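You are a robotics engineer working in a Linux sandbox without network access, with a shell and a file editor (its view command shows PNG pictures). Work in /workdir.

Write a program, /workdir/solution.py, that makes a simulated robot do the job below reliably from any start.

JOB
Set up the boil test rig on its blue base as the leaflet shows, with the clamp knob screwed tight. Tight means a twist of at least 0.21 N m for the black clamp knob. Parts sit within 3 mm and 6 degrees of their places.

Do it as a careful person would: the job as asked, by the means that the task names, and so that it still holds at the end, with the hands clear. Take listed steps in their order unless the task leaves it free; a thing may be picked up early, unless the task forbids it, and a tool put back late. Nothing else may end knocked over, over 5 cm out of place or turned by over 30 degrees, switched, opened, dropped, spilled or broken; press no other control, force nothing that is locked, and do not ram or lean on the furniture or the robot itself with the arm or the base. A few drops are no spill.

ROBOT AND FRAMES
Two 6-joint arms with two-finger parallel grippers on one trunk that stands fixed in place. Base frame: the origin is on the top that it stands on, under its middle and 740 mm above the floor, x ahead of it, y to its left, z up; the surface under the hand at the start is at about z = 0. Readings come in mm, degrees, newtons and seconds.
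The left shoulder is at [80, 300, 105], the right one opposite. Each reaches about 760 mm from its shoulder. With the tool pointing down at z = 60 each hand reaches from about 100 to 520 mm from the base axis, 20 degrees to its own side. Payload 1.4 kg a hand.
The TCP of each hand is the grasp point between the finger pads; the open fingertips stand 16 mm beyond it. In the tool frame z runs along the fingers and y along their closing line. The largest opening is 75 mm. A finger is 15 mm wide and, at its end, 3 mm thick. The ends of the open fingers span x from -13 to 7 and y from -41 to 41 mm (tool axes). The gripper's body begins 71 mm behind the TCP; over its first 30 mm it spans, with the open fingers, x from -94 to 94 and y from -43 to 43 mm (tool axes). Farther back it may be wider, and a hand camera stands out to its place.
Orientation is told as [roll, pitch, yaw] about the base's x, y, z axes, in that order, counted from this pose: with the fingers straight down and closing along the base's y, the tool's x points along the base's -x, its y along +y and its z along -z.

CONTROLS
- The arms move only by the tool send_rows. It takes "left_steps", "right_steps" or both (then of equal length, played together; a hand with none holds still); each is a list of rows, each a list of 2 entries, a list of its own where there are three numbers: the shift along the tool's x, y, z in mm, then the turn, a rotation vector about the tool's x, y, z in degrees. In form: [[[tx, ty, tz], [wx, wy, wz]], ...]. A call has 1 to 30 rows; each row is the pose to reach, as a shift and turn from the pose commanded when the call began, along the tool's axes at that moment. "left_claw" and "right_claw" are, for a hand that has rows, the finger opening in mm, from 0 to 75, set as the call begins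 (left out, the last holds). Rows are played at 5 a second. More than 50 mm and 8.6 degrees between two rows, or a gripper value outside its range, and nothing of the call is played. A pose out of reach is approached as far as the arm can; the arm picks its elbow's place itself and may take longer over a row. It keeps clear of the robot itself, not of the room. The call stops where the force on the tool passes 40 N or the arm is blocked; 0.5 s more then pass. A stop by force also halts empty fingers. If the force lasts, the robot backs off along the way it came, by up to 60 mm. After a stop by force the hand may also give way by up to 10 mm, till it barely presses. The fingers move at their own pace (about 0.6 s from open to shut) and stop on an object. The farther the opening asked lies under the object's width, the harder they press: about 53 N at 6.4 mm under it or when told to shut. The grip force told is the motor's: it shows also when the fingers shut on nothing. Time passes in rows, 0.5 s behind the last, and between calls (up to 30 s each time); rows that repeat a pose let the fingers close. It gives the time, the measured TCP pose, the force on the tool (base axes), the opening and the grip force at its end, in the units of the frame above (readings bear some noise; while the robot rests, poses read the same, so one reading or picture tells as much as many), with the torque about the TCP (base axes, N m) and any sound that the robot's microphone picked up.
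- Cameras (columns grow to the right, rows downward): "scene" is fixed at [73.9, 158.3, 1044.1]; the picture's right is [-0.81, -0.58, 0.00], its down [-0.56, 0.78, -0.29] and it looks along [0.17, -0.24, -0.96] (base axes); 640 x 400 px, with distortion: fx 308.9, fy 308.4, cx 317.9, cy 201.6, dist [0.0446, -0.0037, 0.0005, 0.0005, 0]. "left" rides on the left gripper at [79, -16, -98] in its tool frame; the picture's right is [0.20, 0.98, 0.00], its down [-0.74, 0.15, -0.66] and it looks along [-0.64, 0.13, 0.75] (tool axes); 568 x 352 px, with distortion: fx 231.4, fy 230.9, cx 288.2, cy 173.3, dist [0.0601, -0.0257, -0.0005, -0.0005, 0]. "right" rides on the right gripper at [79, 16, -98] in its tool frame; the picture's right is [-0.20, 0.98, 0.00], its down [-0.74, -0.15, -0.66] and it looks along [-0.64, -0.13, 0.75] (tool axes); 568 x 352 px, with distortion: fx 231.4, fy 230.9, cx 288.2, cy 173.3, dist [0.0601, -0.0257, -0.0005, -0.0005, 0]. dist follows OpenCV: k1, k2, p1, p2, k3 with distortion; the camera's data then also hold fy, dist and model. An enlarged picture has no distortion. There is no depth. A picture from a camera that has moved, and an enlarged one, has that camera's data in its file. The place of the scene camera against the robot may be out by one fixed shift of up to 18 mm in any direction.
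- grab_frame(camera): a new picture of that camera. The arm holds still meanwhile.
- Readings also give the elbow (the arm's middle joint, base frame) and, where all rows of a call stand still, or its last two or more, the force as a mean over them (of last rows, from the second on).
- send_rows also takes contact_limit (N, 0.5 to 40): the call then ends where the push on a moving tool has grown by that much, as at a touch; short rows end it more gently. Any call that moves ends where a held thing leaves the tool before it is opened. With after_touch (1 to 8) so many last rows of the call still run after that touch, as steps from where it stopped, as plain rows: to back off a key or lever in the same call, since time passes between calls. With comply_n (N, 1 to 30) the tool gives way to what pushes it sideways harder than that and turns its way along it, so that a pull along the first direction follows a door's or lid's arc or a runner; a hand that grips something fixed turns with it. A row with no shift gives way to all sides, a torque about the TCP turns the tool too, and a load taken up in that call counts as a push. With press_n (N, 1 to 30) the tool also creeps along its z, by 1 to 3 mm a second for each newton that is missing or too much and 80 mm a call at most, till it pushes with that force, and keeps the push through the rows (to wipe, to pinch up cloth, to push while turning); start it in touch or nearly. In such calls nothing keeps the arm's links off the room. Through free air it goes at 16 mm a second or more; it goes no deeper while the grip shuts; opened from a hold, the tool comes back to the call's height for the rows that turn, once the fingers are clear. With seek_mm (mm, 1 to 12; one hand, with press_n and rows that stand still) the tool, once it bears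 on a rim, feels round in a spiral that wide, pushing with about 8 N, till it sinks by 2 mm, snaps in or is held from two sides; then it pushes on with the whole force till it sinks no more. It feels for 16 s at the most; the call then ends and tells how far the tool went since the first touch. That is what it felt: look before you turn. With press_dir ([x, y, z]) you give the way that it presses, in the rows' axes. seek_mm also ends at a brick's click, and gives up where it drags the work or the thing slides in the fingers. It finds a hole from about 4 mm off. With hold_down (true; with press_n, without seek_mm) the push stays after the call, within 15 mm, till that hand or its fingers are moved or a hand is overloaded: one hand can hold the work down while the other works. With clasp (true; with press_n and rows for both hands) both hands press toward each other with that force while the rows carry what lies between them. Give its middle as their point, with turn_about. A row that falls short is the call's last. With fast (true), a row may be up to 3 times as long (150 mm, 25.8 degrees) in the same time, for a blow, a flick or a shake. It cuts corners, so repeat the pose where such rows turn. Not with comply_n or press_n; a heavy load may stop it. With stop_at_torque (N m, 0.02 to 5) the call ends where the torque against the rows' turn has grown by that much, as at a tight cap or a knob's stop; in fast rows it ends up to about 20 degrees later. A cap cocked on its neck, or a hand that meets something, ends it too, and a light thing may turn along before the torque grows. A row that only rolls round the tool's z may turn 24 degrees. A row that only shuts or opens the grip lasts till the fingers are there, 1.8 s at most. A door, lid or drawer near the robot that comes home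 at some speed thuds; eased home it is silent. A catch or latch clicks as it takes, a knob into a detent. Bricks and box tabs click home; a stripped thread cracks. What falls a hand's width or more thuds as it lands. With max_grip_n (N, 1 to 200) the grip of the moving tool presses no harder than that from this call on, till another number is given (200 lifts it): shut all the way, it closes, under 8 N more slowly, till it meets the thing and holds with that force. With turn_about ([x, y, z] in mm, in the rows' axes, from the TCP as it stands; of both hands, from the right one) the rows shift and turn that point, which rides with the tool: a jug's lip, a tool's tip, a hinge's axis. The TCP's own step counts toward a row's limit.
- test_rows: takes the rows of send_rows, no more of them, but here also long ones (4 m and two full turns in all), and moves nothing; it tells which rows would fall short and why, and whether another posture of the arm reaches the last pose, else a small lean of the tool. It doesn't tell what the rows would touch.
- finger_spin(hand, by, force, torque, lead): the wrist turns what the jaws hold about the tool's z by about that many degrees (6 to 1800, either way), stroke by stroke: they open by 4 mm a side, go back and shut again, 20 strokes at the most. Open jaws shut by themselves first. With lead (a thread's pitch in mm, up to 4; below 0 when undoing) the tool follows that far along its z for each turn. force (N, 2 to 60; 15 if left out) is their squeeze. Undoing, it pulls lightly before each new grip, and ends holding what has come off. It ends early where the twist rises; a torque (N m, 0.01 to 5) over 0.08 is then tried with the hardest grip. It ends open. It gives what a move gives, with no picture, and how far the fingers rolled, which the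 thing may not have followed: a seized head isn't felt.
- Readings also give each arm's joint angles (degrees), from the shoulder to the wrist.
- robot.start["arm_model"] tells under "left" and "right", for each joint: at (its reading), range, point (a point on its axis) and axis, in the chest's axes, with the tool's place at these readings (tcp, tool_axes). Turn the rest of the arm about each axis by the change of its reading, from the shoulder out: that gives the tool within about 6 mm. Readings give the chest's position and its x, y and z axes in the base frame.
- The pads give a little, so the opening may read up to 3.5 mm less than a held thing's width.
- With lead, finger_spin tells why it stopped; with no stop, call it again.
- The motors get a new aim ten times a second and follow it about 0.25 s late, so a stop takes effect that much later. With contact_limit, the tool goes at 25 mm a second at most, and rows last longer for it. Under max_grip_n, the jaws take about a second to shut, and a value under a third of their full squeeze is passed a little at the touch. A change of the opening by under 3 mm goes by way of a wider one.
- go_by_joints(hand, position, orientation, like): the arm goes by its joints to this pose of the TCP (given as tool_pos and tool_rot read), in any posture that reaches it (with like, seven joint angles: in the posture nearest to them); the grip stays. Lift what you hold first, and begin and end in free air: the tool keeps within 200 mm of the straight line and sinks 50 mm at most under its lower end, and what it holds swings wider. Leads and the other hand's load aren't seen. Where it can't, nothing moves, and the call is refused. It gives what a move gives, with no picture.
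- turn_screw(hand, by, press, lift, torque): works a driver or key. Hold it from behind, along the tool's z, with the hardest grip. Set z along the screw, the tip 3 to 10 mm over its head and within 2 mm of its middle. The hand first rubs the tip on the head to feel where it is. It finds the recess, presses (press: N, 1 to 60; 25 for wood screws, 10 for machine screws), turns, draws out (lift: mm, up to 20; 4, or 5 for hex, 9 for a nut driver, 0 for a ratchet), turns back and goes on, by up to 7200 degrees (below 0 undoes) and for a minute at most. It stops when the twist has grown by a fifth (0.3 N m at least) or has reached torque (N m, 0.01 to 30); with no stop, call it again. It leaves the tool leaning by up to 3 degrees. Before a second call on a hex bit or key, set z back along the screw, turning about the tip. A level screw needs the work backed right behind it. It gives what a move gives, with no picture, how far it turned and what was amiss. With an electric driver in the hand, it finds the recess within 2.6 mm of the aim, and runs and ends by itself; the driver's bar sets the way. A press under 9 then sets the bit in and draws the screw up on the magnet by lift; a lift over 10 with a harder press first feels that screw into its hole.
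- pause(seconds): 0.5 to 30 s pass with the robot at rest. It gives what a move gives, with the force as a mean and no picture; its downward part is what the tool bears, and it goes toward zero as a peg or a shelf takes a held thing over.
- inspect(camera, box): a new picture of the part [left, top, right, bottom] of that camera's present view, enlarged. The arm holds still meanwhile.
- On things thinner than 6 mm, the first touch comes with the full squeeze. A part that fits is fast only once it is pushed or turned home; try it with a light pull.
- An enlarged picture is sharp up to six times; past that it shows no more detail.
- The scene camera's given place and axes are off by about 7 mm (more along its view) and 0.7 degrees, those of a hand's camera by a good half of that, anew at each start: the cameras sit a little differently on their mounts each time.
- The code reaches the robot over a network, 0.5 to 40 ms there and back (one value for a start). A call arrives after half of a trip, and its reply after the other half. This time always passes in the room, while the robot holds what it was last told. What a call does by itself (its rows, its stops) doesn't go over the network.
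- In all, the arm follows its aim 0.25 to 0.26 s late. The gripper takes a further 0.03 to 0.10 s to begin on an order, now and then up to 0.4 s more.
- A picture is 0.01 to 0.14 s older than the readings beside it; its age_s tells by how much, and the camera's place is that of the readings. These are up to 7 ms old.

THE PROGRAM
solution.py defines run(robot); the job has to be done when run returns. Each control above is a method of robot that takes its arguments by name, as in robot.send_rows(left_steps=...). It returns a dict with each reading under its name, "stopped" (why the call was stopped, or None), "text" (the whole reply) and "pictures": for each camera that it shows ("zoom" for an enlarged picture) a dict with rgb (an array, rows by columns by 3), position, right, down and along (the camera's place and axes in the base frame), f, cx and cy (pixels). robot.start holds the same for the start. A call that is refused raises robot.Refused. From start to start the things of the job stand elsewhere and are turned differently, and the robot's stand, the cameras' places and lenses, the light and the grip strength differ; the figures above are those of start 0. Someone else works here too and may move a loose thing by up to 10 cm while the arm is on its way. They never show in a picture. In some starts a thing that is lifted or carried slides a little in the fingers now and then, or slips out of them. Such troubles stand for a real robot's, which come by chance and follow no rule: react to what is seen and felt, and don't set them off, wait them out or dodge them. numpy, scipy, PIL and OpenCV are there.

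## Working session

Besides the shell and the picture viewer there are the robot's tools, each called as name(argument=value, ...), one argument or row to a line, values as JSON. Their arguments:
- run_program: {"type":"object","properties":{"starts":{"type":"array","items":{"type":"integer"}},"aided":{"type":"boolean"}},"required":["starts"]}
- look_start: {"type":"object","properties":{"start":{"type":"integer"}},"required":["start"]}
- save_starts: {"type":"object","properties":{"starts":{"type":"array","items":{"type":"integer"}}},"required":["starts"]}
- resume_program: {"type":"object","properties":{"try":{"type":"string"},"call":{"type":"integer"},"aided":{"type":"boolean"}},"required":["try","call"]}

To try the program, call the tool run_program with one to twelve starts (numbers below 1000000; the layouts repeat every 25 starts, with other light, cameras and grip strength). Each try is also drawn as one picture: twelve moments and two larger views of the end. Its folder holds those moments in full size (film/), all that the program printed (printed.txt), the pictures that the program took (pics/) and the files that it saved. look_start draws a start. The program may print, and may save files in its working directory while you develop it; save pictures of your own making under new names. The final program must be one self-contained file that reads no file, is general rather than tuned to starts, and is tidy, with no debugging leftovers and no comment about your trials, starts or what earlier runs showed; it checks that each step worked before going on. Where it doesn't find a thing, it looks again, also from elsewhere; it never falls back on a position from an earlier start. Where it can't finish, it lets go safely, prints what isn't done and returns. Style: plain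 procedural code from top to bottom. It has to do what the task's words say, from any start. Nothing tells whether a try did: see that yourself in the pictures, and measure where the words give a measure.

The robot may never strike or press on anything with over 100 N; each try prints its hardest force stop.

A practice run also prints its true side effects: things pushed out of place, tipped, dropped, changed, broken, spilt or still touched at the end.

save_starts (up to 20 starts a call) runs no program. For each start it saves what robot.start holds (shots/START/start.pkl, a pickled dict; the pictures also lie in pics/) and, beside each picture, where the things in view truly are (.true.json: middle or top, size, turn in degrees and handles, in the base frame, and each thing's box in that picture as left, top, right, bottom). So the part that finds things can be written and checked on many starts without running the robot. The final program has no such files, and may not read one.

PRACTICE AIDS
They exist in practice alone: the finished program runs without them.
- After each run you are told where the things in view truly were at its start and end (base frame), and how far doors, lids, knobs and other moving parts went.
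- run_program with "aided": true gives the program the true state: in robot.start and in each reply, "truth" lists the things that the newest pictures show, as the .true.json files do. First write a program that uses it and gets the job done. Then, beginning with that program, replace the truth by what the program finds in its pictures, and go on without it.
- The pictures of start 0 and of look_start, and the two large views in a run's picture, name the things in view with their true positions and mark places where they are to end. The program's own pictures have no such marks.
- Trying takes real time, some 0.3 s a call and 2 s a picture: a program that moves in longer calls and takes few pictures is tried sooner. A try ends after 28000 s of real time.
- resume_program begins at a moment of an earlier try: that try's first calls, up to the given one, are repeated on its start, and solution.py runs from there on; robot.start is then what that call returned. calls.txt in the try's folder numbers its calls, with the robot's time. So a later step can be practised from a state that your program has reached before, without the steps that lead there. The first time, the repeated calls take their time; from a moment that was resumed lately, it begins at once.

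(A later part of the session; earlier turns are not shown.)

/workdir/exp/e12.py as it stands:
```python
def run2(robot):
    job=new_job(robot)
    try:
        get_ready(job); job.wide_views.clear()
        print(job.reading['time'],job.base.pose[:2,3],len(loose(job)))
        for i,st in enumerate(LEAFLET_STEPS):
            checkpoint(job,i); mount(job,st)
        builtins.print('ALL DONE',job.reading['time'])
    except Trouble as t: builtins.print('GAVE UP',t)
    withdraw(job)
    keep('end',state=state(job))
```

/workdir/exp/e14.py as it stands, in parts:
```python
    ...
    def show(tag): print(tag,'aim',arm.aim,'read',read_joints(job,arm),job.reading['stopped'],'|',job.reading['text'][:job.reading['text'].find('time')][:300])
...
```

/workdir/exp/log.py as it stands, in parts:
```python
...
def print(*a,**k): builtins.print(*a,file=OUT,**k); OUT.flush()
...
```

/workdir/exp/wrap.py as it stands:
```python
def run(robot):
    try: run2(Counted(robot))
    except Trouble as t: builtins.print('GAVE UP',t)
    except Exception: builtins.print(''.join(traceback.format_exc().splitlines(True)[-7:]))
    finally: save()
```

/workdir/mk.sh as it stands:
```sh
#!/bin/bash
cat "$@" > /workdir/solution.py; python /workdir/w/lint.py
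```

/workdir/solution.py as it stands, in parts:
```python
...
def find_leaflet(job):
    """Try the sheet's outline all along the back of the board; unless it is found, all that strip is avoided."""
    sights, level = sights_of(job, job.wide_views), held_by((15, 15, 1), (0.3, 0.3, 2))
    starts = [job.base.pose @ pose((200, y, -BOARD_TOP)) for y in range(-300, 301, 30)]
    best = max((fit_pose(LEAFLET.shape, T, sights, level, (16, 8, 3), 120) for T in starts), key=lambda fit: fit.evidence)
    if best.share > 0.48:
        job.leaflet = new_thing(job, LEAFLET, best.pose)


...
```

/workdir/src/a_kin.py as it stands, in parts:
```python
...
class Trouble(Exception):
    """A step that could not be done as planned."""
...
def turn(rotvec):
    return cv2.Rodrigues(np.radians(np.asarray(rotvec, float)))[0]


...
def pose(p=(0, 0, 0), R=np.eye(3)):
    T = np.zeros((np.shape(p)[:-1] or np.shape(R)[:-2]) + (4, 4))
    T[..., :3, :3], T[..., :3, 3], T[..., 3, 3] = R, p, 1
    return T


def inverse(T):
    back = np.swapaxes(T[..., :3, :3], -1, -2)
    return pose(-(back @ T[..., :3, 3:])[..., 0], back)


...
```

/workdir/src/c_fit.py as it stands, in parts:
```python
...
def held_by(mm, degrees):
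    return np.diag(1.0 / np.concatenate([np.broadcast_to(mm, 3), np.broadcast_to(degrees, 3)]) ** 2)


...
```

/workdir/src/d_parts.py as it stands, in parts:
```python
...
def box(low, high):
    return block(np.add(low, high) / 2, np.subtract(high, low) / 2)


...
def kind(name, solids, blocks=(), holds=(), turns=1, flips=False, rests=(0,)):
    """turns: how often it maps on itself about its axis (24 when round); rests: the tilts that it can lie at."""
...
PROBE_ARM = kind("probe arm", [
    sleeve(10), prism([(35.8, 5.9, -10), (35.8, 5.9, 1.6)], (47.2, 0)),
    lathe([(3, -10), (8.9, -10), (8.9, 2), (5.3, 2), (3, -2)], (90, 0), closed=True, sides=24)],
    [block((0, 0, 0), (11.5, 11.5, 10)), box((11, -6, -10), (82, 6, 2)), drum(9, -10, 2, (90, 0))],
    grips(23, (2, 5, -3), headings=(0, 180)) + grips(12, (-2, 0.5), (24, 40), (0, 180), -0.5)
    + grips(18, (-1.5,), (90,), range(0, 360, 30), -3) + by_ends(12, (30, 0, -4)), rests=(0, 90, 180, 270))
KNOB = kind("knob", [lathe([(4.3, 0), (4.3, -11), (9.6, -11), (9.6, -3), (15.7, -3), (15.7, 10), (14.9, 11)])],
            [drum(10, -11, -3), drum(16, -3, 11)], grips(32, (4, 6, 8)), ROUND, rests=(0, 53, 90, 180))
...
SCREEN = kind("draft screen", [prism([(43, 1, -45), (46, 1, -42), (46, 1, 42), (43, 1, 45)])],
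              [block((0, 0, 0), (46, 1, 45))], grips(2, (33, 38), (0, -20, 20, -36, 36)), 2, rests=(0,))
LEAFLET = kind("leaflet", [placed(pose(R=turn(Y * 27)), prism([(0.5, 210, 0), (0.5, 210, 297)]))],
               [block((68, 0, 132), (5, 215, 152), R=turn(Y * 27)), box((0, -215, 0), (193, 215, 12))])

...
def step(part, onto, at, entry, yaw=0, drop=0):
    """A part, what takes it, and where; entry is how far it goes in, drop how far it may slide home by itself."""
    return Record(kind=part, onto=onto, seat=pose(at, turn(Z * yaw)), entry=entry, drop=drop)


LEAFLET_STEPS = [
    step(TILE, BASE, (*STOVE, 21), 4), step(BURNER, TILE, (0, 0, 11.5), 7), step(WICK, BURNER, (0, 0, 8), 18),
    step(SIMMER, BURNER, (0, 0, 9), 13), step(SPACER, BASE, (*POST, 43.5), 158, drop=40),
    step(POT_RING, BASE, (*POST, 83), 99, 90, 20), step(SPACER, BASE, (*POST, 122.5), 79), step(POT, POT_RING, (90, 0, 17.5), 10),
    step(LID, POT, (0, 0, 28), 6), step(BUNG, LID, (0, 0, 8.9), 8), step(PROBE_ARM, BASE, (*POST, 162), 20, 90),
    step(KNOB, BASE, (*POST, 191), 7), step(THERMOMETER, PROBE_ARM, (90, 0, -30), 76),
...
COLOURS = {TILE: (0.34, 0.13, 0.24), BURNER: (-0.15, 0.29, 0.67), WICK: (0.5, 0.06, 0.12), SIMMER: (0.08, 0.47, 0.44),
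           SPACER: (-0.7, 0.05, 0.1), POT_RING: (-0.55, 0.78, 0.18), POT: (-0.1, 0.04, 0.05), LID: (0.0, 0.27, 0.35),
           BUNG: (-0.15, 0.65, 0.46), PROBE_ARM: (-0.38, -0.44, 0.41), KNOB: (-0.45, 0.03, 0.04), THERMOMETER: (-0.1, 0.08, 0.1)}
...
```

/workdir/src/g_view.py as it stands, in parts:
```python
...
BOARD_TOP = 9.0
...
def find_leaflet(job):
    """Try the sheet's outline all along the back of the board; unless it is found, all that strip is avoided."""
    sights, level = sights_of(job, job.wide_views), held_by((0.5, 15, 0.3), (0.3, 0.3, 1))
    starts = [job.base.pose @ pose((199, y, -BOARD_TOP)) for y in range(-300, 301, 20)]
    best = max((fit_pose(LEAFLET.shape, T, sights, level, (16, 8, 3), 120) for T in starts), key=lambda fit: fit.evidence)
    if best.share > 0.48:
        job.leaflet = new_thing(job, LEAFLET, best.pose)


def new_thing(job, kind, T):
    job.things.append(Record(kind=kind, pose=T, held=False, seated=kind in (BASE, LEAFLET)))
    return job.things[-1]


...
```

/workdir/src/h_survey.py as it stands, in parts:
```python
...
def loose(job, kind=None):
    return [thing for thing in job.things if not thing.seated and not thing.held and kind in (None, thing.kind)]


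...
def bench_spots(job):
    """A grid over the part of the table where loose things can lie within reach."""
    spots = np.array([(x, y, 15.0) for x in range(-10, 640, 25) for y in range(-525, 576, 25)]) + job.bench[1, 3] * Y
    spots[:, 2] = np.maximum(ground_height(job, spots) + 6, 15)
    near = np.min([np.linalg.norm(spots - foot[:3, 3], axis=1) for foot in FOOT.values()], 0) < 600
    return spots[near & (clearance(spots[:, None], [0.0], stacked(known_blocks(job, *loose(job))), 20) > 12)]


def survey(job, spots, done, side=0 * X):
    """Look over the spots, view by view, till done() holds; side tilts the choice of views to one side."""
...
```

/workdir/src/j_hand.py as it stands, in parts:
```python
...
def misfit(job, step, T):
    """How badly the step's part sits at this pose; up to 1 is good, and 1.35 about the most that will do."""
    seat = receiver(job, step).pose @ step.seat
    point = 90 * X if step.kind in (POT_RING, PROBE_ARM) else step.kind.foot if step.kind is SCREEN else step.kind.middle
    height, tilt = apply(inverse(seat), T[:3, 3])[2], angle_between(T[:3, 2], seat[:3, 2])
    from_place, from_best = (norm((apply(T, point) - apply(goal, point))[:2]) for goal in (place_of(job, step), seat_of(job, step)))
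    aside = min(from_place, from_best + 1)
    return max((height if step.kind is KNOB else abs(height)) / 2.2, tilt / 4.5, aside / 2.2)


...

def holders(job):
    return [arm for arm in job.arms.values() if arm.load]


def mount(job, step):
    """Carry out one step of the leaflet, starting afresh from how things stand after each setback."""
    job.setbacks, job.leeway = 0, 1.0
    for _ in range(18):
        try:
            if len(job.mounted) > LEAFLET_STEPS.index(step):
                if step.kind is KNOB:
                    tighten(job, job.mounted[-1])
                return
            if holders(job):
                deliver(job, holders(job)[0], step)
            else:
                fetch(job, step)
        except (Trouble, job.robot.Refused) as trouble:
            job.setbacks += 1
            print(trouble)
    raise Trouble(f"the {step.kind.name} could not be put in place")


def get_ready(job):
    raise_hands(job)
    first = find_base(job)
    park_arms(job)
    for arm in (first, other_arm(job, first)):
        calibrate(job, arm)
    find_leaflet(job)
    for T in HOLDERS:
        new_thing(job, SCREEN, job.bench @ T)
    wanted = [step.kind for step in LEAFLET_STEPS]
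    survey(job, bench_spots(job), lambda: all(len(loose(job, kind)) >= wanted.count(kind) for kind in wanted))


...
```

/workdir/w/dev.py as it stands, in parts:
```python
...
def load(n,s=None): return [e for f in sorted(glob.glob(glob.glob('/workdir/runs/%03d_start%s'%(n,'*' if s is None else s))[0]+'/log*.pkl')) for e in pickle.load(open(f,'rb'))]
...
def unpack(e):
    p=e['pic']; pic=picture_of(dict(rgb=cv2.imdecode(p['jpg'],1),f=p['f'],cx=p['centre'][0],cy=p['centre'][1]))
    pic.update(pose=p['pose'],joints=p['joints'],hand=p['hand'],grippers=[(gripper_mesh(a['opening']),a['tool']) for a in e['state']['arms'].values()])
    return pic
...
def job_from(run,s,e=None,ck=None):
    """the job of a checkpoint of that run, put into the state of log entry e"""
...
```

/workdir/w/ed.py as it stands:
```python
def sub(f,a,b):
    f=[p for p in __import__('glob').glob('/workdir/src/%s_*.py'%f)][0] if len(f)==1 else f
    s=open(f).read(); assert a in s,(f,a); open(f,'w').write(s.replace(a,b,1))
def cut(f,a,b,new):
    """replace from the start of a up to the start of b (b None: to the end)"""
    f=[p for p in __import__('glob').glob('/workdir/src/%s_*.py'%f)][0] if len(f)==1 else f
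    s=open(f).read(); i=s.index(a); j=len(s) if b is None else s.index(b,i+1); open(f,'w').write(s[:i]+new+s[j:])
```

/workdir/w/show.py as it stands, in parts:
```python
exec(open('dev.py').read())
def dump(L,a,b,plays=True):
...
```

```bash
cd /workdir && sed -n '/probe arm/,$p' runs/034_start57/out.txt | cut -c1-200; echo; sed -n '/bung/,/knob l/p' runs/034_start61/out.txt | cut -c1-200;  echo; sed -n '/strokes/,/thermom/p' runs/034_start65/out.txt | cut -c1-200; echo; sed -n '/strokes/,$p' runs/034_start68/out.txt | cut -c1-200; cd w; python - <<'EOF'
exec(open('show.py').read().split("\nif __name__")[0])
for s in (50,53,55,57,58,61,63,64,65,66,68,69):
    L=load(34,s)
    for e in L:
        if e['tag']=='said' and e['name']!='go_by_joints': print(s,e['time'],e['text'][:230])
EOF
```

```text
974 s probe arm r 1.1     left -0.3/0 2   seen 0.73 0.92 misfit 1.0 [-0.   0.1 -0.5  0.3  3.6 -0.3]
  ! the probe arm sits askew
1032 s probe arm l 0.6     left 0.1/0 2   seen 0.78 0.81 misfit 2.4 [ 0.5 -2.4 -2.5  0.5  5.4 -3.6]
  ! the probe arm sits askew
1075 s probe arm l 0.7     left 1.0/0 2   seen 0.76 0.83 misfit 1.0 [-0.  -1.  -0.5  0.3  3.2 -1.4]
1129 s knob r 0.4     left -1.7/0 2   seen 0.65 1.00 misfit 0.2 [-0.1 -0.1 -1.   0.3  1. ]
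1190 s strokes of 105 right cost 4.5
   firm 31 [0.29 0.33 0.41 0.48 0.57] z 184.2
   firm 14 [0.52 0.54 0.56] z 184.0
1619 s thermometer r 4.3     left -0.7/0 2   wide trim 0.50 [10.2  1.5 -0.6 -0.3  0.1 -0.4]
   seen 0.67 0.60 misfit 1.3 [ 2.8 -0.6  1.5 -0.6 -2.5]
  ! the thermometer sits askew
1686 s thermometer r 3.4     wide trim 0.59 [ 1.6  1.  -0.4 -0.1 -0.   0.6]
   left -0.3/0 2   seen 0.70 0.65 misfit 0.3 [-0.2 -0.2 -0.1  0.6 -1.3]
1735 s draft screen l 4.7     left -0.1/0 2   seen 0.84 0.79 misfit 0.4 [ 0.3 -1.2 -0.4  1.9  0.4  0.2]
1795 s draft screen r 2.4     held up at 5.4   left -0.3/0 2   seen 0.73 0.75 misfit 0.6 [ 0.2  2.2  0.4 -2.5  0.1 -0.2]
cpu 228

829 s bung r 4.1     wide trim 0.53 [ 0.3  1.2  0.7 -0.4  0.   0.5]
   wide trim 0.57 [ 0.9  1.2  0.6 -0.1 -0.1 -0. ]
   wide trim 0.60 [ 0.1  0.1  0.5 -0.  -0.1 -0.1]
   left 0.1/0 2   wide trim 0.55 [-1.   0.6 -0.3  0.2 -0.  -0.3]
   seen 0.79 0.86 misfit 1.3 [ 2.8 -3.5 -1.4  0.1  1.6]
  ! the bung sits askew
893 s bung l 5.3     left -1.3/0 2   seen 0.83 0.88 misfit 0.7 [ 2.8  0.2 -2.1  0.5  2.4]
947 s probe arm l 5.0 regrip 1004 s probe arm r 1.0     wide trim 0.65 [ 2.3 -1.5  0.6  0.2 -0.  -0.5]
   left -0.2/0 2   seen 0.71 0.94 misfit 0.7 [ 0.4 -0.5 -1.2 -0.4  3.3 -0.7]
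1075 s knob l 0.3    ! the knob lies otherwise than planned

1247 s strokes of 105 right cost 5.4
   firm 68 [0.1  0.12 0.22 0.45 0.4  0.56] z 184.0
  STOP 1681.5 ['set_claw', 'tighten', 'mount'] None
   wide trim 0.49 [-0.6 -2.1 -1.7  0.2  0.1 -0.7]
   firm 14 [0.3  0.73 0.78] z 183.6
1711 s thermometer r 7.1     left -0.4/0 2   wide trim 0.58 [-0.9  0.1  0.2  0.2 -0.  -0.2]

1131 s strokes of 105 right cost 4.8
   firm 31 [0.35 0.39 0.41 0.51 0.6 ] z 184.0
   firm 14 [0.52 0.7  0.65] z 183.8
  ! there is no way to take the thermometer
1570 s thermometer r 11.5    ! the thermometer is not where it was
1605 s thermometer r 5.0     left 1.8/0 2   seen 0.58 0.45 misfit 0.7 [ 0.7 -1.4 -0.6 -0.9 -1.3]
  ! there is no way to take the draft screen
1674 s draft screen l 1.0     left -1.3/0 2   seen 0.78 0.77 misfit 0.6 [-0.3 -1.9  0.5  2.8  0.2  0.3]
1731 s draft screen r 2.5     held up at 12.8   left -1.0/0 2   seen 0.79 0.73 misfit 0.2 [ 0.2  0.2 -0.  -0.1 -0.3 -0.3]
cpu 275
65 293.4 stopped in row 7 (left hand): the held thing left the tool; the commanded pose is now the measured one
65 627.9 stopped in row 9 (right hand): the held thing left the tool; the commanded pose is now the measured one
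65 1680.5 right hand out of reach, approached as far as the arm can: row 1 (row 1: the arm can't take that pose from this posture; short by 0.0 mm and 3.0 degrees)
```

```bash
cd /workdir/w && python - <<'EOF'
exec(open('ed.py').read())
sub('j','''    return max((height if step.kind is KNOB else abs(height)) / 2.2, tilt / 4.5, aside / 2.2)''','''    return max((height if step.kind is KNOB else abs(height)) / (3.2 if step.kind is PROBE_ARM else 2.2), tilt / 4.5, aside / 2.2)''')
sub('j','def holders(job):','''def take_stock(job):
    """Forget where the loose parts lay, and look over the bench till all that are still wanted are found."""
    wanted = [step.kind for step in LEAFLET_STEPS[len(job.mounted):]]
    job.things = [thing for thing in job.things if thing.seated or thing.held or thing.kind is SCREEN]
    survey(job, bench_spots(job), lambda: all(len(loose(job, kind)) >= wanted.count(kind) for kind in wanted if kind in COLOURS))


def holders(job):''')
sub('j','''            job.setbacks += 1
            print(trouble)
    raise Trouble(f"the {step.kind.name} could not''','''            job.setbacks += 1
            print(trouble)
            if job.setbacks % 6 == 0 and not holders(job):
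                take_stock(job)
    raise Trouble(f"the {step.kind.name} could not''')
sub('j','''    wanted = [step.kind for step in LEAFLET_STEPS]
    survey(job, bench_spots(job), lambda: all(len(loose(job, kind)) >= wanted.count(kind) for kind in wanted))
''','''    take_stock(job)
''')
sub('j','    for _ in range(18):\n        try:\n            if len(job.mounted)','    for _ in range(24):\n        try:\n            if len(job.mounted)')
EOF
python - <<'EOF'
exec(open('/workdir/w/show.py').read().replace("open('dev.py')","open('/workdir/w/dev.py')").split("\nif __name__")[0])
for s in (50,53,57,61,66,68,69):
    L=load(34,s); job=job_from(34,s,ck=0); old=job.leaflet.pose; job.things=[job.base]; job.leaflet=None
    W=[e for e in L if e['tag']=='pic' and e['by']=='calibrate' and e['pic']['f']<240]
    job.wide_views=[unpack(e) for e in W[2:7]+W[9:]]
    t0=time.time(); find_leaflet(job); print(s,np.round((inverse(job.bench)@old)[:3,3]),job.leaflet and np.round((inverse(job.bench)@job.leaflet.pose)[:3,3]),round(time.time()-t0,1))
import json
for s in range(30):
    for f in glob.glob(f'/workdir/shots/{s}/pics/000_*.true.json'):
        T={t['name']:t for t in json.load(open(f))['things']}
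        if 'boil test rig leaflet' in T and 'draft screen' in T:
            print(s,T['boil test rig leaflet']['centre'],T['boil test rig leaflet']['size'],min(t['centre'] for t in json.load(open(f))['things'] if t['name']=='draft screen')); break
EOF
```

```text
50 [209. -28.  -8.] [201. -22.  -9.] 1.5
53 [215. -30.  -9.] None 1.6
57 [211.  25.  -8.] None 1.6
61 [198.  -4.  -7.] [198.  -3.  -9.] 1.4
66 [202.   8.  -9.] [198.  -1.  -9.] 1.4
68 [214.  -6.  -8.] None 2.2
69 [208. -52.  -8.] [201. -49.  -9.] 2.1
17 [554.0, 80.0, 133.0] [420.0, 193.0, 265.0] [375.0, 255.0, 54.0]
19 [613.0, 30.0, 133.0] [420.0, 193.0, 265.0] [425.0, 255.0, 54.0]
```

```bash
cd /workdir/w && python - <<'EOF'
exec(open('ed.py').read())
sub('g','held_by((0.5, 15, 0.3), (0.3, 0.3, 1))','held_by((15, 15, 1), (0.3, 0.3, 2))')
sub('g','pose((199, y, -BOARD_TOP))','pose((200, y, -BOARD_TOP))')
sub('g','''    """Try the sheet's outline all along the back of the board; unless it is found, all that strip is avoided."""''','''    """Try the sheet's outline all along the back of the board; unless it is found, all that strip is avoided.

    The frame printed on it can pass for its lower edge, so it is taken to stand no farther back than it can.
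    """''')
sub('g','''        job.leaflet = new_thing(job, LEAFLET, best.pose)''','''        x, y, _ = (inverse(job.bench) @ best.pose)[:3, 3]
        job.leaflet = new_thing(job, LEAFLET, job.bench @ pose((min(x, 203), y, -BOARD_TOP)))''')
sub('d','(5, 215, 152), R=turn(Y * 27)), box((0, -215, 0), (193, 215, 12))','(5, 217, 152), R=turn(Y * 27)), box((0, -217, 0), (193, 217, 12))')
EOF
python - <<'EOF'
exec(open('/workdir/w/show.py').read().replace("open('dev.py')","open('/workdir/w/dev.py')").split("\nif __name__")[0])
for s in (50,53,57,61,66,68,69):
    L=load(34,s); job=job_from(34,s,ck=0); old=job.leaflet.pose; job.things=[job.base]; job.leaflet=None
    W=[e for e in L if e['tag']=='pic' and e['by']=='calibrate' and e['pic']['f']<240]
    job.wide_views=[unpack(e) for e in W[2:7]+W[9:]]
    t0=time.time(); find_leaflet(job); print(s,np.round((inverse(job.bench)@old)[:3,3]),job.leaflet and np.round((inverse(job.bench)@job.leaflet.pose)[:3,3]),round(time.time()-t0,1))
EOF
(python v29.py 0 20 22 > o1.txt 2>&1) & python v29.py 23 24 18 > o2.txt 2>&1; wait; cat o1.txt o2.txt | cut -c1-260; cd ..; ./mk.sh src/[a-j]_*.py exp/log.py exp/wrap.py exp/e12.py
```

```text
50 [209. -28.  -8.] [203. -28.  -9.] 1.6
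53 [215. -30.  -9.] [203. -30.  -9.] 1.4
57 [211.  25.  -8.] [203.  25.  -9.] 1.9
61 [198.  -4.  -7.] [197.  -3.  -9.] 1.6
66 [202.   8.  -9.] [202.  -1.  -9.] 1.7
68 [214.  -6.  -8.] [203.  -7.  -9.] 2.3
69 [208. -52.  -8.] [203. -51.  -9.] 2.3
0 [ 314 -120] heat  l23/3|burne l22/2|wick l23/3|simme l22/1|space r45/6v40|pot r r23/6 V(5s)|space r-15/9 V(12s)|pot r23/0|lid l30/3|bung r23/3|probe r-7/8 V(6s)|knob r38/1|therm r-8/4|draft l38/1|draft l38/1
20 [314  30] heat  l23/3|burne l-7/5|wick l23/3|simme l15/1|space l60/3v20|pot r r7/7 V(5s)|space r45/1|pot l22/0|lid l23/4|bung r23/3|probe r22/5 V(7s)|knob r30/0|therm r-22/9 V(6s)|draft l38/3|draft l7/4
22 [314 130] heat  l23/3|burne l23/2|wick l-0/3|simme l22/1|space r60/3v20|pot r r45/4v20|space r45/1|pot l30/0|lid l23/3|bung ?|probe l38/1|knob l30/0|therm r-38/2|draft l38/2|draft l7/4
23 [314  80] heat  l23/3|burne l23/2|wick ?|simme l23/1|space r60/3v20|pot r r45/6v20|space r45/1|pot l15/1|lid l23/3|bung r30/3|probe r-0/6 V(8s)|knob l30/0|therm r-38/2|draft l-23/3|draft r60/2
24 [ 314 -120] heat  l23/3|burne l23/2|wick l22/3|simme l22/1|space r60/4v20|pot r r23/6 V(5s)|space r38/4|pot l30/0|lid l30/3|bung r23/3|probe r-0/11 V(5s)|knob r38/1|therm r30/6 V(5s)|draft l38/1|draft l38/1
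18 [314 -20] heat  l23/3|burne l22/2|wick l-0/3|simme r23/1|space l60/3v20|pot r r53/3v12|space l45/1|pot l23/0|lid r38/4|bung r23/3|probe r30/12 V(8s)|knob r38/1|therm r0/4|draft l38/1|draft l7/5
```

run_program(
  starts=[75,91,70,72,73,74,51,71,59,52,60,62],
)

```text
start 75: the program ran to its end; ended at 2309 s after 1656 calls; force stops 0; side effects: none; picture: runs/035_start75/film.png
truly, at the start (base frame, mm): round heat tile middle [233.0, 276.0, 13.0], turned 110.0 degrees; brass test burner middle [154.0, -109.0, 11.0], turned 177.0 degrees; white wick roll middle [381.0, 236.0, 24.0], turned -36.0 degrees; copper simmer ring middle [138.0, 1.0, 6.0], turned 149.0 degrees; black spacer middle [381.0, -347.0, 39.0], turned 89.0 degrees; black spacer middle [117.0, -229.0, 30.0], turned -166.0 degrees; red pot ring middle [349.0, -508.0, 18.0], turned 90.0 degrees; small test pot middle [121.0, 159.0, 25.0], turned -56.0 degrees; cork lid middle [558.0, 143.0, 9.0], turned -17.0 degrees; orange probe bung middle [473.0, -375.0, 18.0], turned 22.0 degrees; green probe arm middle [81.0, -434.0, 10.0], turned 146.0 degrees; dial thermometer middle [187.0, -318.0, 30.0], turned 59.0 degrees; draft screen middle [425.0, 55.0, 54.0], turned -90.0 degrees; draft screen middle [425.0, 180.0, 54.0], turned -90.0 degrees; black clamp knob middle [162.0, -167.0, 11.0], turned -24.0 degrees; blue rig base middle [314.0, -120.0, 102.0], turned -90.0 degrees
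truly, at the end (base frame, mm): round heat tile middle [309.0, -98.0, 30.0], turned -88.0 degrees; brass test burner middle [309.0, -98.0, 42.0], turned 130.0 degrees; white wick roll middle [308.0, -97.0, 49.0], turned 143.0 degrees; copper simmer ring middle [309.0, -97.0, 50.0], turned 43.0 degrees; black spacer middle [310.0, -188.0, 131.0], turned 90.0 degrees; black spacer middle [309.0, -187.0, 52.0], turned 180.0 degrees; red pot ring middle [309.0, -131.0, 92.0], turned -90.0 degrees; small test pot middle [309.0, -97.0, 111.0], turned -115.0 degrees; cork lid middle [309.0, -98.0, 138.0], turned -31.0 degrees; orange probe bung middle [309.0, -98.0, 147.0], turned 71.0 degrees; green probe arm middle [309.0, -144.0, 171.0], turned -90.0 degrees; dial thermometer middle [311.0, -98.0, 141.0], turned 107.0 degrees; draft screen middle [369.0, -98.0, 68.0], turned -90.0 degrees; draft screen middle [310.0, -32.0, 68.0], turned 0.0 degrees; black clamp knob middle [309.0, -187.0, 192.0], turned -25.0 degrees; blue rig base middle [314.0, -119.0, 102.0], turned -90.0 degrees
ALL DONE 2300.7

start 91: the program ran to its end; ended at 1880 s after 1490 calls; force stops 0; side effects: none; picture: runs/035_start91/film.png
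truly, at the start (base frame, mm): round heat tile middle [294.0, 382.0, 12.0], turned -82.0 degrees; brass test burner middle [402.0, 402.0, 11.0], turned 50.0 degrees; white wick roll middle [573.0, 262.0, 15.0], turned -167.0 degrees; copper simmer ring middle [140.0, 161.0, 6.0], turned 154.0 degrees; black spacer middle [155.0, -346.0, 30.0], turned -84.0 degrees; black spacer middle [304.0, -449.0, 12.0], turned -177.0 degrees; red pot ring middle [481.0, -434.0, 15.0], turned 140.0 degrees; small test pot middle [176.0, 269.0, 30.0], turned -171.0 degrees; cork lid middle [111.0, 2.0, 9.0], turned -7.0 degrees; orange probe bung middle [277.0, -532.0, 9.0], turned -143.0 degrees; green probe arm middle [390.0, -198.0, 19.0], turned 173.0 degrees; dial thermometer middle [178.0, -254.0, 30.0], turned 120.0 degrees; draft screen middle [425.0, 155.0, 54.0], turned -90.0 degrees; draft screen middle [425.0, 280.0, 54.0], turned -90.0 degrees; blue rig base middle [314.0, -20.0, 102.0], turned -90.0 degrees; boil test rig board middle [344.0, -20.0, 25.0], turned -90.0 degrees
truly, at the end (base frame, mm): round heat tile middle [309.0, 2.0, 30.0], turned -37.0 degrees; brass test burner middle [309.0, 3.0, 42.0], turned 82.0 degrees; white wick roll middle [309.0, 3.0, 49.0], turned 179.0 degrees; copper simmer ring middle [309.0, 3.0, 50.0], turned 34.0 degrees; black spacer middle [308.0, -88.0, 52.0], turned -90.0 degrees; black spacer middle [308.0, -88.0, 131.0], turned 90.0 degrees; red pot ring middle [308.0, -32.0, 92.0], turned -90.0 degrees; small test pot middle [309.0, 3.0, 111.0], turned 161.0 degrees; cork lid middle [310.0, 3.0, 138.0], turned -21.0 degrees; orange probe bung middle [309.0, 2.0, 147.0], turned -42.0 degrees; green probe arm middle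 [308.0, -44.0, 171.0], turned -91.0 degrees; dial thermometer middle [309.0, 1.0, 141.0], turned 44.0 degrees; draft screen middle [369.0, 2.0, 68.0], turned -90.0 degrees; draft screen middle [309.0, 68.0, 68.0], turned 180.0 degrees; black clamp knob middle [308.0, -88.0, 192.0], turned -56.0 degrees; blue rig base middle [313.0, -20.0, 102.0], turned -90.0 degrees
ALL DONE 1870.8

start 70: the program ran to its end; ended at 1839 s after 1483 calls; force stops 0; side effects: none; picture: runs/035_start70/film.png
truly, at the start (base frame, mm): round heat tile middle [338.0, 423.0, 13.0], turned 55.0 degrees; brass test burner middle [139.0, 228.0, 11.0], turned -160.0 degrees; white wick roll middle [106.0, 21.0, 15.0], turned -85.0 degrees; copper simmer ring middle [513.0, 316.0, 11.0], turned 102.0 degrees; black spacer middle [446.0, -235.0, 39.0], turned 14.0 degrees; red pot ring middle [287.0, -238.0, 19.0], turned -76.0 degrees; small test pot middle [247.0, 239.0, 34.0], turned -143.0 degrees; cork lid middle [191.0, 360.0, 17.0], turned 96.0 degrees; orange probe bung middle [196.0, -162.0, 18.0], turned 20.0 degrees; green probe arm middle [449.0, -412.0, 10.0], turned -122.0 degrees; dial thermometer middle [176.0, -263.0, 21.0], turned -20.0 degrees; draft screen middle [425.0, 205.0, 54.0], turned -90.0 degrees; draft screen middle [425.0, 330.0, 54.0], turned -90.0 degrees; black clamp knob middle [108.0, -50.0, 11.0], turned -113.0 degrees; boil test rig board middle [344.0, 30.0, 25.0], turned -90.0 degrees; blue rig base middle [314.0, 30.0, 102.0], turned -90.0 degrees
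truly, at the end (base frame, mm): round heat tile middle [310.0, 52.0, 30.0], turned 101.0 degrees; copper simmer ring middle [310.0, 51.0, 50.0], turned 133.0 degrees; black spacer middle [309.0, -38.0, 131.0], turned -180.0 degrees; black spacer middle [309.0, -37.0, 52.0], turned 0.0 degrees; red pot ring middle [309.0, 18.0, 92.0], turned -90.0 degrees; small test pot middle [310.0, 52.0, 111.0], turned 96.0 degrees; cork lid middle [310.0, 52.0, 138.0], turned -144.0 degrees; orange probe bung middle [310.0, 52.0, 147.0], turned 111.0 degrees; green probe arm middle [309.0, 6.0, 171.0], turned -91.0 degrees; dial thermometer middle [310.0, 53.0, 141.0], turned 168.0 degrees; draft screen middle [369.0, 52.0, 68.0], turned -91.0 degrees; draft screen middle [309.0, 118.0, 68.0], turned 179.0 degrees; black clamp knob middle [309.0, -38.0, 192.0], turned 144.0 degrees; blue rig base middle [314.0, 30.0, 102.0], turned -90.0 degrees; boil test rig board middle [344.0, 31.0, 25.0], turned -90.0 degrees
ALL DONE 1830.4

start 72: the program ran to its end; ended at 1798 s after 1513 calls; force stops 0; side effects: none; picture: runs/035_start72/film.png
truly, at the start (base frame, mm): round heat tile middle [229.0, 373.0, 16.0], turned 115.0 degrees; brass test burner middle [178.0, 86.0, 16.0], turned 71.0 degrees; white wick roll middle [195.0, 254.0, 24.0], turned 12.0 degrees; copper simmer ring middle [428.0, 182.0, 15.0], turned -134.0 degrees; black spacer middle [298.0, -103.0, 39.0], turned 154.0 degrees; black spacer middle [448.0, 50.0, 39.0], turned -34.0 degrees; red pot ring middle [401.0, -327.0, 10.0], turned -22.0 degrees; small test pot middle [571.0, 435.0, 25.0], turned -125.0 degrees; cork lid middle [325.0, 433.0, 18.0], turned 11.0 degrees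; green probe arm middle [163.0, -59.0, 16.0], turned 142.0 degrees; dial thermometer middle [470.0, -202.0, 30.0], turned -5.0 degrees; draft screen middle [426.0, 306.0, 54.0], turned -90.0 degrees; draft screen middle [425.0, 430.0, 54.0], turned -90.0 degrees; black clamp knob middle [332.0, -58.0, 20.0], turned -91.0 degrees; blue bandana middle [470.0, -618.0, 25.0]; blue rig base middle [314.0, 130.0, 102.0], turned -90.0 degrees
truly, at the end (base frame, mm): round heat tile middle [308.0, 152.0, 30.0], turned 146.0 degrees; copper simmer ring middle [308.0, 153.0, 50.0], turned -153.0 degrees; black spacer middle [308.0, 62.0, 53.0], turned 180.0 degrees; black spacer middle [308.0, 62.0, 131.0], turned 0.0 degrees; red pot ring middle [308.0, 118.0, 92.0], turned -90.0 degrees; small test pot middle [309.0, 152.0, 111.0], turned 128.0 degrees; cork lid middle [309.0, 151.0, 138.0], turned -79.0 degrees; orange probe bung middle [309.0, 151.0, 147.0], turned 115.0 degrees; green probe arm middle [308.0, 106.0, 171.0], turned -91.0 degrees; dial thermometer middle [309.0, 152.0, 141.0], turned 172.0 degrees; draft screen middle [308.0, 218.0, 68.0], turned 179.0 degrees; draft screen middle [370.0, 153.0, 68.0], turned 90.0 degrees; black clamp knob middle [308.0, 62.0, 192.0], turned -57.0 degrees; blue rig base middle [313.0, 130.0, 102.0], turned -90.0 degrees; boil test rig board middle [344.0, 130.0, 25.0], turned -90.0 degrees
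ALL DONE 1791.6

start 73: the program ran to its end; ended at 1991 s after 2225 calls; force stops 0; side effects: none; picture: runs/035_start73/film.png
truly, at the start (base frame, mm): round heat tile middle [110.0, 54.0, 7.0], turned 163.0 degrees; brass test burner middle [436.0, 118.0, 20.0], turned -129.0 degrees; white wick roll middle [257.0, 501.0, 15.0], turned 69.0 degrees; copper simmer ring middle [452.0, -38.0, 15.0], turned -165.0 degrees; black spacer middle [448.0, -140.0, 39.0], turned -147.0 degrees; black spacer middle [489.0, -235.0, 39.0], turned -131.0 degrees; red pot ring middle [265.0, -122.0, 19.0], turned -27.0 degrees; small test pot middle [183.0, 376.0, 32.0], turned 68.0 degrees; cork lid middle [205.0, 234.0, 18.0], turned -174.0 degrees; orange probe bung middle [341.0, -251.0, 18.0], turned -106.0 degrees; green probe arm middle [192.0, -344.0, 10.0], turned 155.0 degrees; dial thermometer middle [397.0, -308.0, 21.0], turned -42.0 degrees; draft screen middle [425.0, 255.0, 54.0], turned -90.0 degrees; draft screen middle [425.0, 380.0, 54.0], turned -90.0 degrees; black clamp knob middle [121.0, -87.0, 11.0], turned -49.0 degrees; boil test rig board middle [344.0, 80.0, 25.0], turned -90.0 degrees
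truly, at the end (base frame, mm): round heat tile middle [311.0, 104.0, 30.0], turned -136.0 degrees; brass test burner middle [311.0, 105.0, 42.0], turned -19.0 degrees; white wick roll middle [311.0, 104.0, 49.0], turned -111.0 degrees; copper simmer ring middle [139.0, 54.0, 6.0], turned -50.0 degrees; black spacer middle [449.0, -139.0, 39.0], turned -147.0 degrees; black spacer middle [490.0, -234.0, 39.0], turned -131.0 degrees; red pot ring middle [266.0, -121.0, 19.0], turned -27.0 degrees; cork lid middle [206.0, 235.0, 18.0], turned -174.0 degrees; orange probe bung middle [342.0, -250.0, 18.0], turned -106.0 degrees; green probe arm middle [192.0, -344.0, 10.0], turned 155.0 degrees; dial thermometer middle [397.0, -308.0, 21.0], turned -42.0 degrees; draft screen middle [425.0, 256.0, 54.0], turned -90.0 degrees; draft screen middle [425.0, 381.0, 54.0], turned -90.0 degrees; black clamp knob middle [121.0, -87.0, 11.0], turned -49.0 degrees; blue rig base middle [315.0, 81.0, 102.0], turned -90.0 degrees; boil test rig board middle [345.0, 81.0, 25.0], turned -90.0 degrees
GAVE UP the simmer ring could not be put in place

start 74: the program ran to its end; ended at 1945 s after 1644 calls; force stops 0; side effects: none; picture: runs/035_start74/film.png
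truly, at the start (base frame, mm): round heat tile middle [119.0, 89.0, 7.0], turned 85.0 degrees; brass test burner middle [206.0, -37.0, 20.0], turned 159.0 degrees; white wick roll middle [392.0, 254.0, 24.0], turned 91.0 degrees; copper simmer ring middle [324.0, 106.0, 15.0], turned -111.0 degrees; black spacer middle [4.0, -449.0, 30.0], turned -159.0 degrees; black spacer middle [312.0, -384.0, 39.0], turned -38.0 degrees; red pot ring middle [332.0, -575.0, 10.0], turned -175.0 degrees; small test pot middle [518.0, 219.0, 30.0], turned 173.0 degrees; cork lid middle [221.0, 252.0, 18.0], turned -4.0 degrees; orange probe bung middle [452.0, -234.0, 18.0], turned -141.0 degrees; green probe arm middle [125.0, -179.0, 10.0], turned -35.0 degrees; dial thermometer middle [525.0, -445.0, 30.0], turned -103.0 degrees; draft screen middle [425.0, 55.0, 54.0], turned -90.0 degrees; draft screen middle [425.0, 180.0, 54.0], turned -90.0 degrees; black clamp knob middle [418.0, -339.0, 20.0], turned 0.0 degrees; blue rig base middle [314.0, -120.0, 102.0], turned -90.0 degrees
truly, at the end (base frame, mm): round heat tile middle [309.0, -98.0, 30.0], turned 26.0 degrees; brass test burner middle [310.0, -99.0, 42.0], turned 155.0 degrees; white wick roll middle [310.0, -99.0, 49.0], turned 151.0 degrees; copper simmer ring middle [310.0, -98.0, 50.0], turned -142.0 degrees; black spacer middle [308.0, -188.0, 131.0], turned 0.0 degrees; black spacer middle [308.0, -188.0, 52.0], turned 0.0 degrees; red pot ring middle [309.0, -132.0, 92.0], turned -90.0 degrees; small test pot middle [309.0, -98.0, 111.0], turned 83.0 degrees; cork lid middle [309.0, -98.0, 138.0], turned -154.0 degrees; orange probe bung middle [309.0, -98.0, 147.0], turned -124.0 degrees; green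 probe arm middle [308.0, -144.0, 171.0], turned -91.0 degrees; dial thermometer middle [309.0, -99.0, 141.0], turned 31.0 degrees; draft screen middle [369.0, -99.0, 68.0], turned -90.0 degrees; draft screen middle [309.0, -30.0, 68.0], turned 180.0 degrees; black clamp knob middle [308.0, -188.0, 192.0], turned 4.0 degrees; blue rig base middle [313.0, -120.0, 102.0], turned -90.0 degrees
ALL DONE 1935.6

start 51: the program ran to its end; ended at 2130 s after 1748 calls; force stops 1, the hardest at 42 N; side effects: none; picture: runs/035_start51/film.png
truly, at the start (base frame, mm): round heat tile middle [138.0, -171.0, 7.0], turned -147.0 degrees; brass test burner middle [187.0, -70.0, 18.0], turned 146.0 degrees; white wick roll middle [296.0, 297.0, 15.0], turned 36.0 degrees; copper simmer ring middle [188.0, 55.0, 13.0], turned 6.0 degrees; black spacer middle [163.0, -264.0, 30.0], turned 116.0 degrees; black spacer middle [381.0, -357.0, 39.0], turned -167.0 degrees; red pot ring middle [442.0, -460.0, 19.0], turned -142.0 degrees; small test pot middle [344.0, 192.0, 34.0], turned -143.0 degrees; cork lid middle [135.0, 213.0, 9.0], turned -13.0 degrees; orange probe bung middle [408.0, -296.0, 18.0], turned -87.0 degrees; green probe arm middle [275.0, -513.0, 14.0], turned 1.0 degrees; dial thermometer middle [450.0, -126.0, 30.0], turned -17.0 degrees; draft screen middle [423.0, 55.0, 54.0], turned -90.0 degrees; draft screen middle [423.0, 180.0, 54.0], turned -90.0 degrees; black clamp knob middle [101.0, -472.0, 11.0], turned -145.0 degrees; blue rig base middle [314.0, -120.0, 102.0], turned -90.0 degrees
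truly, at the end (base frame, mm): round heat tile middle [306.0, -98.0, 30.0], turned -134.0 degrees; brass test burner middle [306.0, -99.0, 42.0], turned 149.0 degrees; white wick roll middle [306.0, -99.0, 49.0], turned -145.0 degrees; copper simmer ring middle [306.0, -98.0, 50.0], turned 50.0 degrees; black spacer middle [303.0, -188.0, 131.0], turned 88.0 degrees; black spacer middle [303.0, -188.0, 52.0], turned 178.0 degrees; red pot ring middle [305.0, -132.0, 92.0], turned -92.0 degrees; small test pot middle [306.0, -97.0, 111.0], turned 81.0 degrees; cork lid middle [306.0, -98.0, 138.0], turned -76.0 degrees; orange probe bung middle [306.0, -97.0, 147.0], turned 47.0 degrees; green probe arm middle [305.0, -145.0, 171.0], turned -93.0 degrees; dial thermometer middle [308.0, -98.0, 141.0], turned 169.0 degrees; draft screen middle [366.0, -101.0, 68.0], turned -92.0 degrees; draft screen middle [309.0, -32.0, 68.0], turned 178.0 degrees; black clamp knob middle [303.0, -188.0, 192.0], turned -2.0 degrees; blue rig base middle [310.0, -120.0, 102.0], turned -92.0 degrees
ALL DONE 2122.6

start 71: the program ran to its end; ended at 2358 s after 1742 calls; force stops 0; side effects: none; picture: runs/035_start71/film.png
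truly, at the start (base frame, mm): round heat tile middle [60.0, 99.0, 7.0], turned 31.0 degrees; brass test burner middle [197.0, -53.0, 20.0], turned -78.0 degrees; white wick roll middle [202.0, 57.0, 24.0], turned 124.0 degrees; copper simmer ring middle [265.0, 121.0, 15.0], turned -5.0 degrees; black spacer middle [546.0, -252.0, 12.0], turned 95.0 degrees; black spacer middle [447.0, -201.0, 39.0], turned 179.0 degrees; red pot ring middle [258.0, -478.0, 10.0], turned 15.0 degrees; small test pot middle [360.0, 409.0, 25.0], turned -146.0 degrees; cork lid middle [177.0, 331.0, 14.0], turned 168.0 degrees; orange probe bung middle [379.0, -208.0, 18.0], turned -19.0 degrees; green probe arm middle [379.0, -407.0, 18.0], turned -90.0 degrees; dial thermometer middle [177.0, -314.0, 21.0], turned -27.0 degrees; draft screen middle [425.0, 155.0, 54.0], turned -90.0 degrees; draft screen middle [425.0, 280.0, 54.0], turned -90.0 degrees; black clamp knob middle [441.0, -279.0, 20.0], turned 19.0 degrees; blue rig base middle [314.0, -20.0, 102.0], turned -90.0 degrees
truly, at the end (base frame, mm): round heat tile middle [309.0, 3.0, 30.0], turned -119.0 degrees; brass test burner middle [309.0, 3.0, 42.0], turned -125.0 degrees; white wick roll middle [309.0, 3.0, 49.0], turned 139.0 degrees; copper simmer ring middle [309.0, 2.0, 50.0], turned -4.0 degrees; black spacer middle [308.0, -87.0, 131.0], turned 180.0 degrees; black spacer middle [308.0, -87.0, 52.0], turned 180.0 degrees; red pot ring middle [308.0, -31.0, 92.0], turned -90.0 degrees; small test pot middle [309.0, 3.0, 111.0], turned 48.0 degrees; cork lid middle [309.0, 3.0, 138.0], turned -58.0 degrees; orange probe bung middle [309.0, 2.0, 147.0], turned 24.0 degrees; green probe arm middle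 [308.0, -44.0, 171.0], turned -91.0 degrees; dial thermometer middle [308.0, 1.0, 141.0], turned 140.0 degrees; draft screen middle [368.0, 2.0, 68.0], turned -91.0 degrees; draft screen middle [86.0, -48.0, 1.0], turned 135.0 degrees; black clamp knob middle [307.0, -87.0, 192.0], turned 16.0 degrees; blue rig base middle [313.0, -19.0, 102.0], turned -90.0 degrees
GAVE UP the draft screen could not be put in place

start 59: the program ran to its end; ended at 1970 s after 1561 calls; force stops 0; side effects: none; picture: runs/035_start59/film.png
truly, at the start (base frame, mm): round heat tile middle [187.0, 238.0, 14.0], turned 102.0 degrees; brass test burner middle [179.0, 391.0, 16.0], turned 151.0 degrees; white wick roll middle [375.0, 431.0, 24.0], turned 102.0 degrees; copper simmer ring middle [428.0, 194.0, 15.0], turned 131.0 degrees; black spacer middle [68.0, -96.0, 30.0], turned 73.0 degrees; black spacer middle [493.0, -117.0, 39.0], turned 102.0 degrees; red pot ring middle [293.0, -112.0, 19.0], turned -169.0 degrees; small test pot middle [516.0, 451.0, 30.0], turned -69.0 degrees; cork lid middle [179.0, 493.0, 14.0], turned 48.0 degrees; orange probe bung middle [438.0, 4.0, 18.0], turned 163.0 degrees; green probe arm middle [431.0, -270.0, 10.0], turned 152.0 degrees; dial thermometer middle [425.0, -88.0, 30.0], turned 159.0 degrees; draft screen middle [425.0, 355.0, 54.0], turned -90.0 degrees; draft screen middle [425.0, 480.0, 54.0], turned -90.0 degrees; black clamp knob middle [165.0, 55.0, 15.0], turned 94.0 degrees; blue bandana middle [470.0, -568.0, 25.0]
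truly, at the end (base frame, mm): round heat tile middle [309.0, 203.0, 30.0], turned 103.0 degrees; brass test burner middle [309.0, 202.0, 42.0], turned -134.0 degrees; white wick roll middle [309.0, 202.0, 49.0], turned 11.0 degrees; copper simmer ring middle [308.0, 202.0, 50.0], turned 132.0 degrees; black spacer middle [310.0, 113.0, 131.0], turned -180.0 degrees; black spacer middle [310.0, 113.0, 52.0], turned 180.0 degrees; red pot ring middle [309.0, 169.0, 92.0], turned -90.0 degrees; small test pot middle [310.0, 203.0, 111.0], turned -129.0 degrees; cork lid middle [309.0, 203.0, 138.0], turned 3.0 degrees; orange probe bung middle [310.0, 203.0, 147.0], turned 150.0 degrees; green probe arm middle [309.0, 156.0, 171.0], turned -90.0 degrees; dial thermometer middle [310.0, 202.0, 141.0], turned 35.0 degrees; draft screen middle [309.0, 270.0, 68.0], turned 180.0 degrees; draft screen middle [369.0, 202.0, 68.0], turned 90.0 degrees; black clamp knob middle [309.0, 113.0, 192.0], turned -157.0 degrees; blue rig base middle [314.0, 181.0, 102.0], turned -90.0 degrees
ALL DONE 1963.5

start 52: the program ran to its end; ended at 1954 s after 1548 calls; force stops 0; side effects: none; picture: runs/035_start52/film.png
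truly, at the start (base frame, mm): round heat tile middle [359.0, 419.0, 16.0], turned 87.0 degrees; brass test burner middle [374.0, 350.0, 20.0], turned -108.0 degrees; white wick roll middle [520.0, 316.0, 11.0], turned 90.0 degrees; copper simmer ring middle [399.0, -78.0, 15.0], turned -82.0 degrees; black spacer middle [318.0, -261.0, 39.0], turned -28.0 degrees; black spacer middle [268.0, -282.0, 39.0], turned -163.0 degrees; red pot ring middle [39.0, -140.0, 10.0], turned 6.0 degrees; small test pot middle [130.0, 162.0, 25.0], turned -16.0 degrees; cork lid middle [361.0, 511.0, 9.0], turned -54.0 degrees; orange probe bung middle [199.0, 8.0, 18.0], turned 139.0 degrees; green probe arm middle [470.0, -257.0, 19.0], turned -89.0 degrees; dial thermometer middle [180.0, -67.0, 21.0], turned -147.0 degrees; draft screen middle [425.0, 255.0, 54.0], turned -90.0 degrees; draft screen middle [425.0, 380.0, 54.0], turned -90.0 degrees; black clamp knob middle [216.0, -361.0, 11.0], turned 31.0 degrees; boil test rig board middle [344.0, 80.0, 25.0], turned -90.0 degrees
truly, at the end (base frame, mm): round heat tile middle [311.0, 104.0, 30.0], turned 28.0 degrees; brass test burner middle [311.0, 104.0, 42.0], turned 114.0 degrees; white wick roll middle [311.0, 103.0, 49.0], turned -46.0 degrees; copper simmer ring middle [311.0, 103.0, 50.0], turned -110.0 degrees; black spacer middle [310.0, 13.0, 131.0], turned 90.0 degrees; red pot ring middle [310.0, 69.0, 92.0], turned -90.0 degrees; small test pot middle [310.0, 103.0, 111.0], turned -72.0 degrees; cork lid middle [311.0, 103.0, 138.0], turned 175.0 degrees; orange probe bung middle [312.0, 103.0, 147.0], turned 89.0 degrees; green probe arm middle [310.0, 57.0, 171.0], turned -91.0 degrees; dial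 thermometer middle [126.0, 257.0, 44.0], turned 147.0 degrees; draft screen middle [425.0, 256.0, 54.0], turned -90.0 degrees; draft screen middle [425.0, 381.0, 54.0], turned -90.0 degrees; black clamp knob middle [310.0, 13.0, 192.0], turned 116.0 degrees; blue rig base middle [315.0, 81.0, 102.0], turned -90.0 degrees; boil test rig board middle [345.0, 81.0, 25.0], turned -90.0 degrees
GAVE UP the thermometer could not be put in place

start 60: the program ran to its end; ended at 1795 s after 1462 calls; force stops 0; side effects: none; picture: runs/035_start60/film.png
truly, at the start (base frame, mm): round heat tile middle [450.0, 138.0, 16.0], turned -44.0 degrees; brass test burner middle [180.0, 146.0, 16.0], turned -74.0 degrees; white wick roll middle [471.0, 236.0, 24.0], turned -115.0 degrees; copper simmer ring middle [350.0, 317.0, 15.0], turned 9.0 degrees; black spacer middle [460.0, -277.0, 39.0], turned -64.0 degrees; black spacer middle [422.0, -339.0, 12.0], turned -87.0 degrees; red pot ring middle [319.0, -139.0, 19.0], turned -90.0 degrees; small test pot middle [133.0, -50.0, 25.0], turned -141.0 degrees; cork lid middle [298.0, 459.0, 18.0], turned -36.0 degrees; orange probe bung middle [508.0, -158.0, 9.0], turned 51.0 degrees; green probe arm middle [178.0, -300.0, 10.0], turned -35.0 degrees; dial thermometer middle [397.0, -128.0, 30.0], turned 92.0 degrees; draft screen middle [425.0, 255.0, 54.0], turned -90.0 degrees; draft screen middle [425.0, 380.0, 54.0], turned -90.0 degrees; black clamp knob middle [74.0, -57.0, 11.0], turned -44.0 degrees; boil test rig board middle [344.0, 80.0, 25.0], turned -90.0 degrees
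truly, at the end (base frame, mm): round heat tile middle [309.0, 102.0, 30.0], turned 167.0 degrees; white wick roll middle [309.0, 102.0, 49.0], turned 17.0 degrees; copper simmer ring middle [307.0, 102.0, 50.0], turned -52.0 degrees; black spacer middle [308.0, 12.0, 53.0], turned -90.0 degrees; black spacer middle [308.0, 12.0, 131.0], turned -90.0 degrees; red pot ring middle [308.0, 68.0, 92.0], turned -90.0 degrees; small test pot middle [309.0, 102.0, 111.0], turned -64.0 degrees; cork lid middle [309.0, 102.0, 138.0], turned -128.0 degrees; orange probe bung middle [309.0, 103.0, 147.0], turned 82.0 degrees; green probe arm middle [308.0, 56.0, 171.0], turned -91.0 degrees; dial thermometer middle [308.0, 103.0, 141.0], turned 93.0 degrees; draft screen middle [309.0, 170.0, 68.0], turned 180.0 degrees; draft screen middle [371.0, 102.0, 68.0], turned 90.0 degrees; black clamp knob middle [308.0, 12.0, 192.0], turned -10.0 degrees; blue rig base middle [313.0, 80.0, 102.0], turned -90.0 degrees; boil test rig board middle [343.0, 80.0, 25.0], turned -90.0 degrees
ALL DONE 1784.0

start 62: the program ran to its end; ended at 1698 s after 1418 calls; force stops 0; side effects: none; picture: runs/035_start62/film.png
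truly, at the start (base frame, mm): round heat tile middle [135.0, 67.0, 7.0], turned -178.0 degrees; brass test burner middle [366.0, 24.0, 20.0], turned 124.0 degrees; black spacer middle [417.0, -181.0, 39.0], turned 99.0 degrees; black spacer middle [203.0, -16.0, 39.0], turned -6.0 degrees; red pot ring middle [428.0, -490.0, 19.0], turned -177.0 degrees; small test pot middle [242.0, 285.0, 30.0], turned -179.0 degrees; cork lid middle [273.0, 90.0, 18.0], turned -151.0 degrees; orange probe bung middle [553.0, -441.0, 9.0], turned -109.0 degrees; green probe arm middle [387.0, -269.0, 19.0], turned 158.0 degrees; dial thermometer middle [140.0, -429.0, 12.0], turned 126.0 degrees; draft screen middle [425.0, 55.0, 54.0], turned -90.0 degrees; draft screen middle [425.0, 180.0, 54.0], turned -90.0 degrees; black clamp knob middle [412.0, -585.0, 11.0], turned 150.0 degrees; teal pack towel middle [165.0, -862.0, 21.0]; boil test rig board middle [344.0, -120.0, 25.0], turned -90.0 degrees; blue rig base middle [314.0, -120.0, 102.0], turned -90.0 degrees
truly, at the end (base frame, mm): round heat tile middle [309.0, -98.0, 30.0], turned -179.0 degrees; brass test burner middle [309.0, -97.0, 42.0], turned 123.0 degrees; white wick roll middle [309.0, -97.0, 49.0], turned 84.0 degrees; copper simmer ring middle [309.0, -98.0, 50.0], turned 141.0 degrees; black spacer middle [308.0, -187.0, 53.0], turned -1.0 degrees; black spacer middle [308.0, -188.0, 131.0], turned 0.0 degrees; red pot ring middle [308.0, -132.0, 92.0], turned -90.0 degrees; small test pot middle [309.0, -98.0, 111.0], turned 14.0 degrees; cork lid middle [309.0, -97.0, 138.0], turned -151.0 degrees; orange probe bung middle [309.0, -97.0, 147.0], turned -4.0 degrees; green probe arm middle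 [308.0, -144.0, 171.0], turned -91.0 degrees; dial thermometer middle [309.0, -97.0, 141.0], turned 174.0 degrees; draft screen middle [370.0, -98.0, 68.0], turned -90.0 degrees; draft screen middle [309.0, -32.0, 68.0], turned 179.0 degrees; black clamp knob middle [308.0, -187.0, 192.0], turned 128.0 degrees; blue rig base middle [313.0, -120.0, 102.0], turned -90.0 degrees
ALL DONE 1688.6
```

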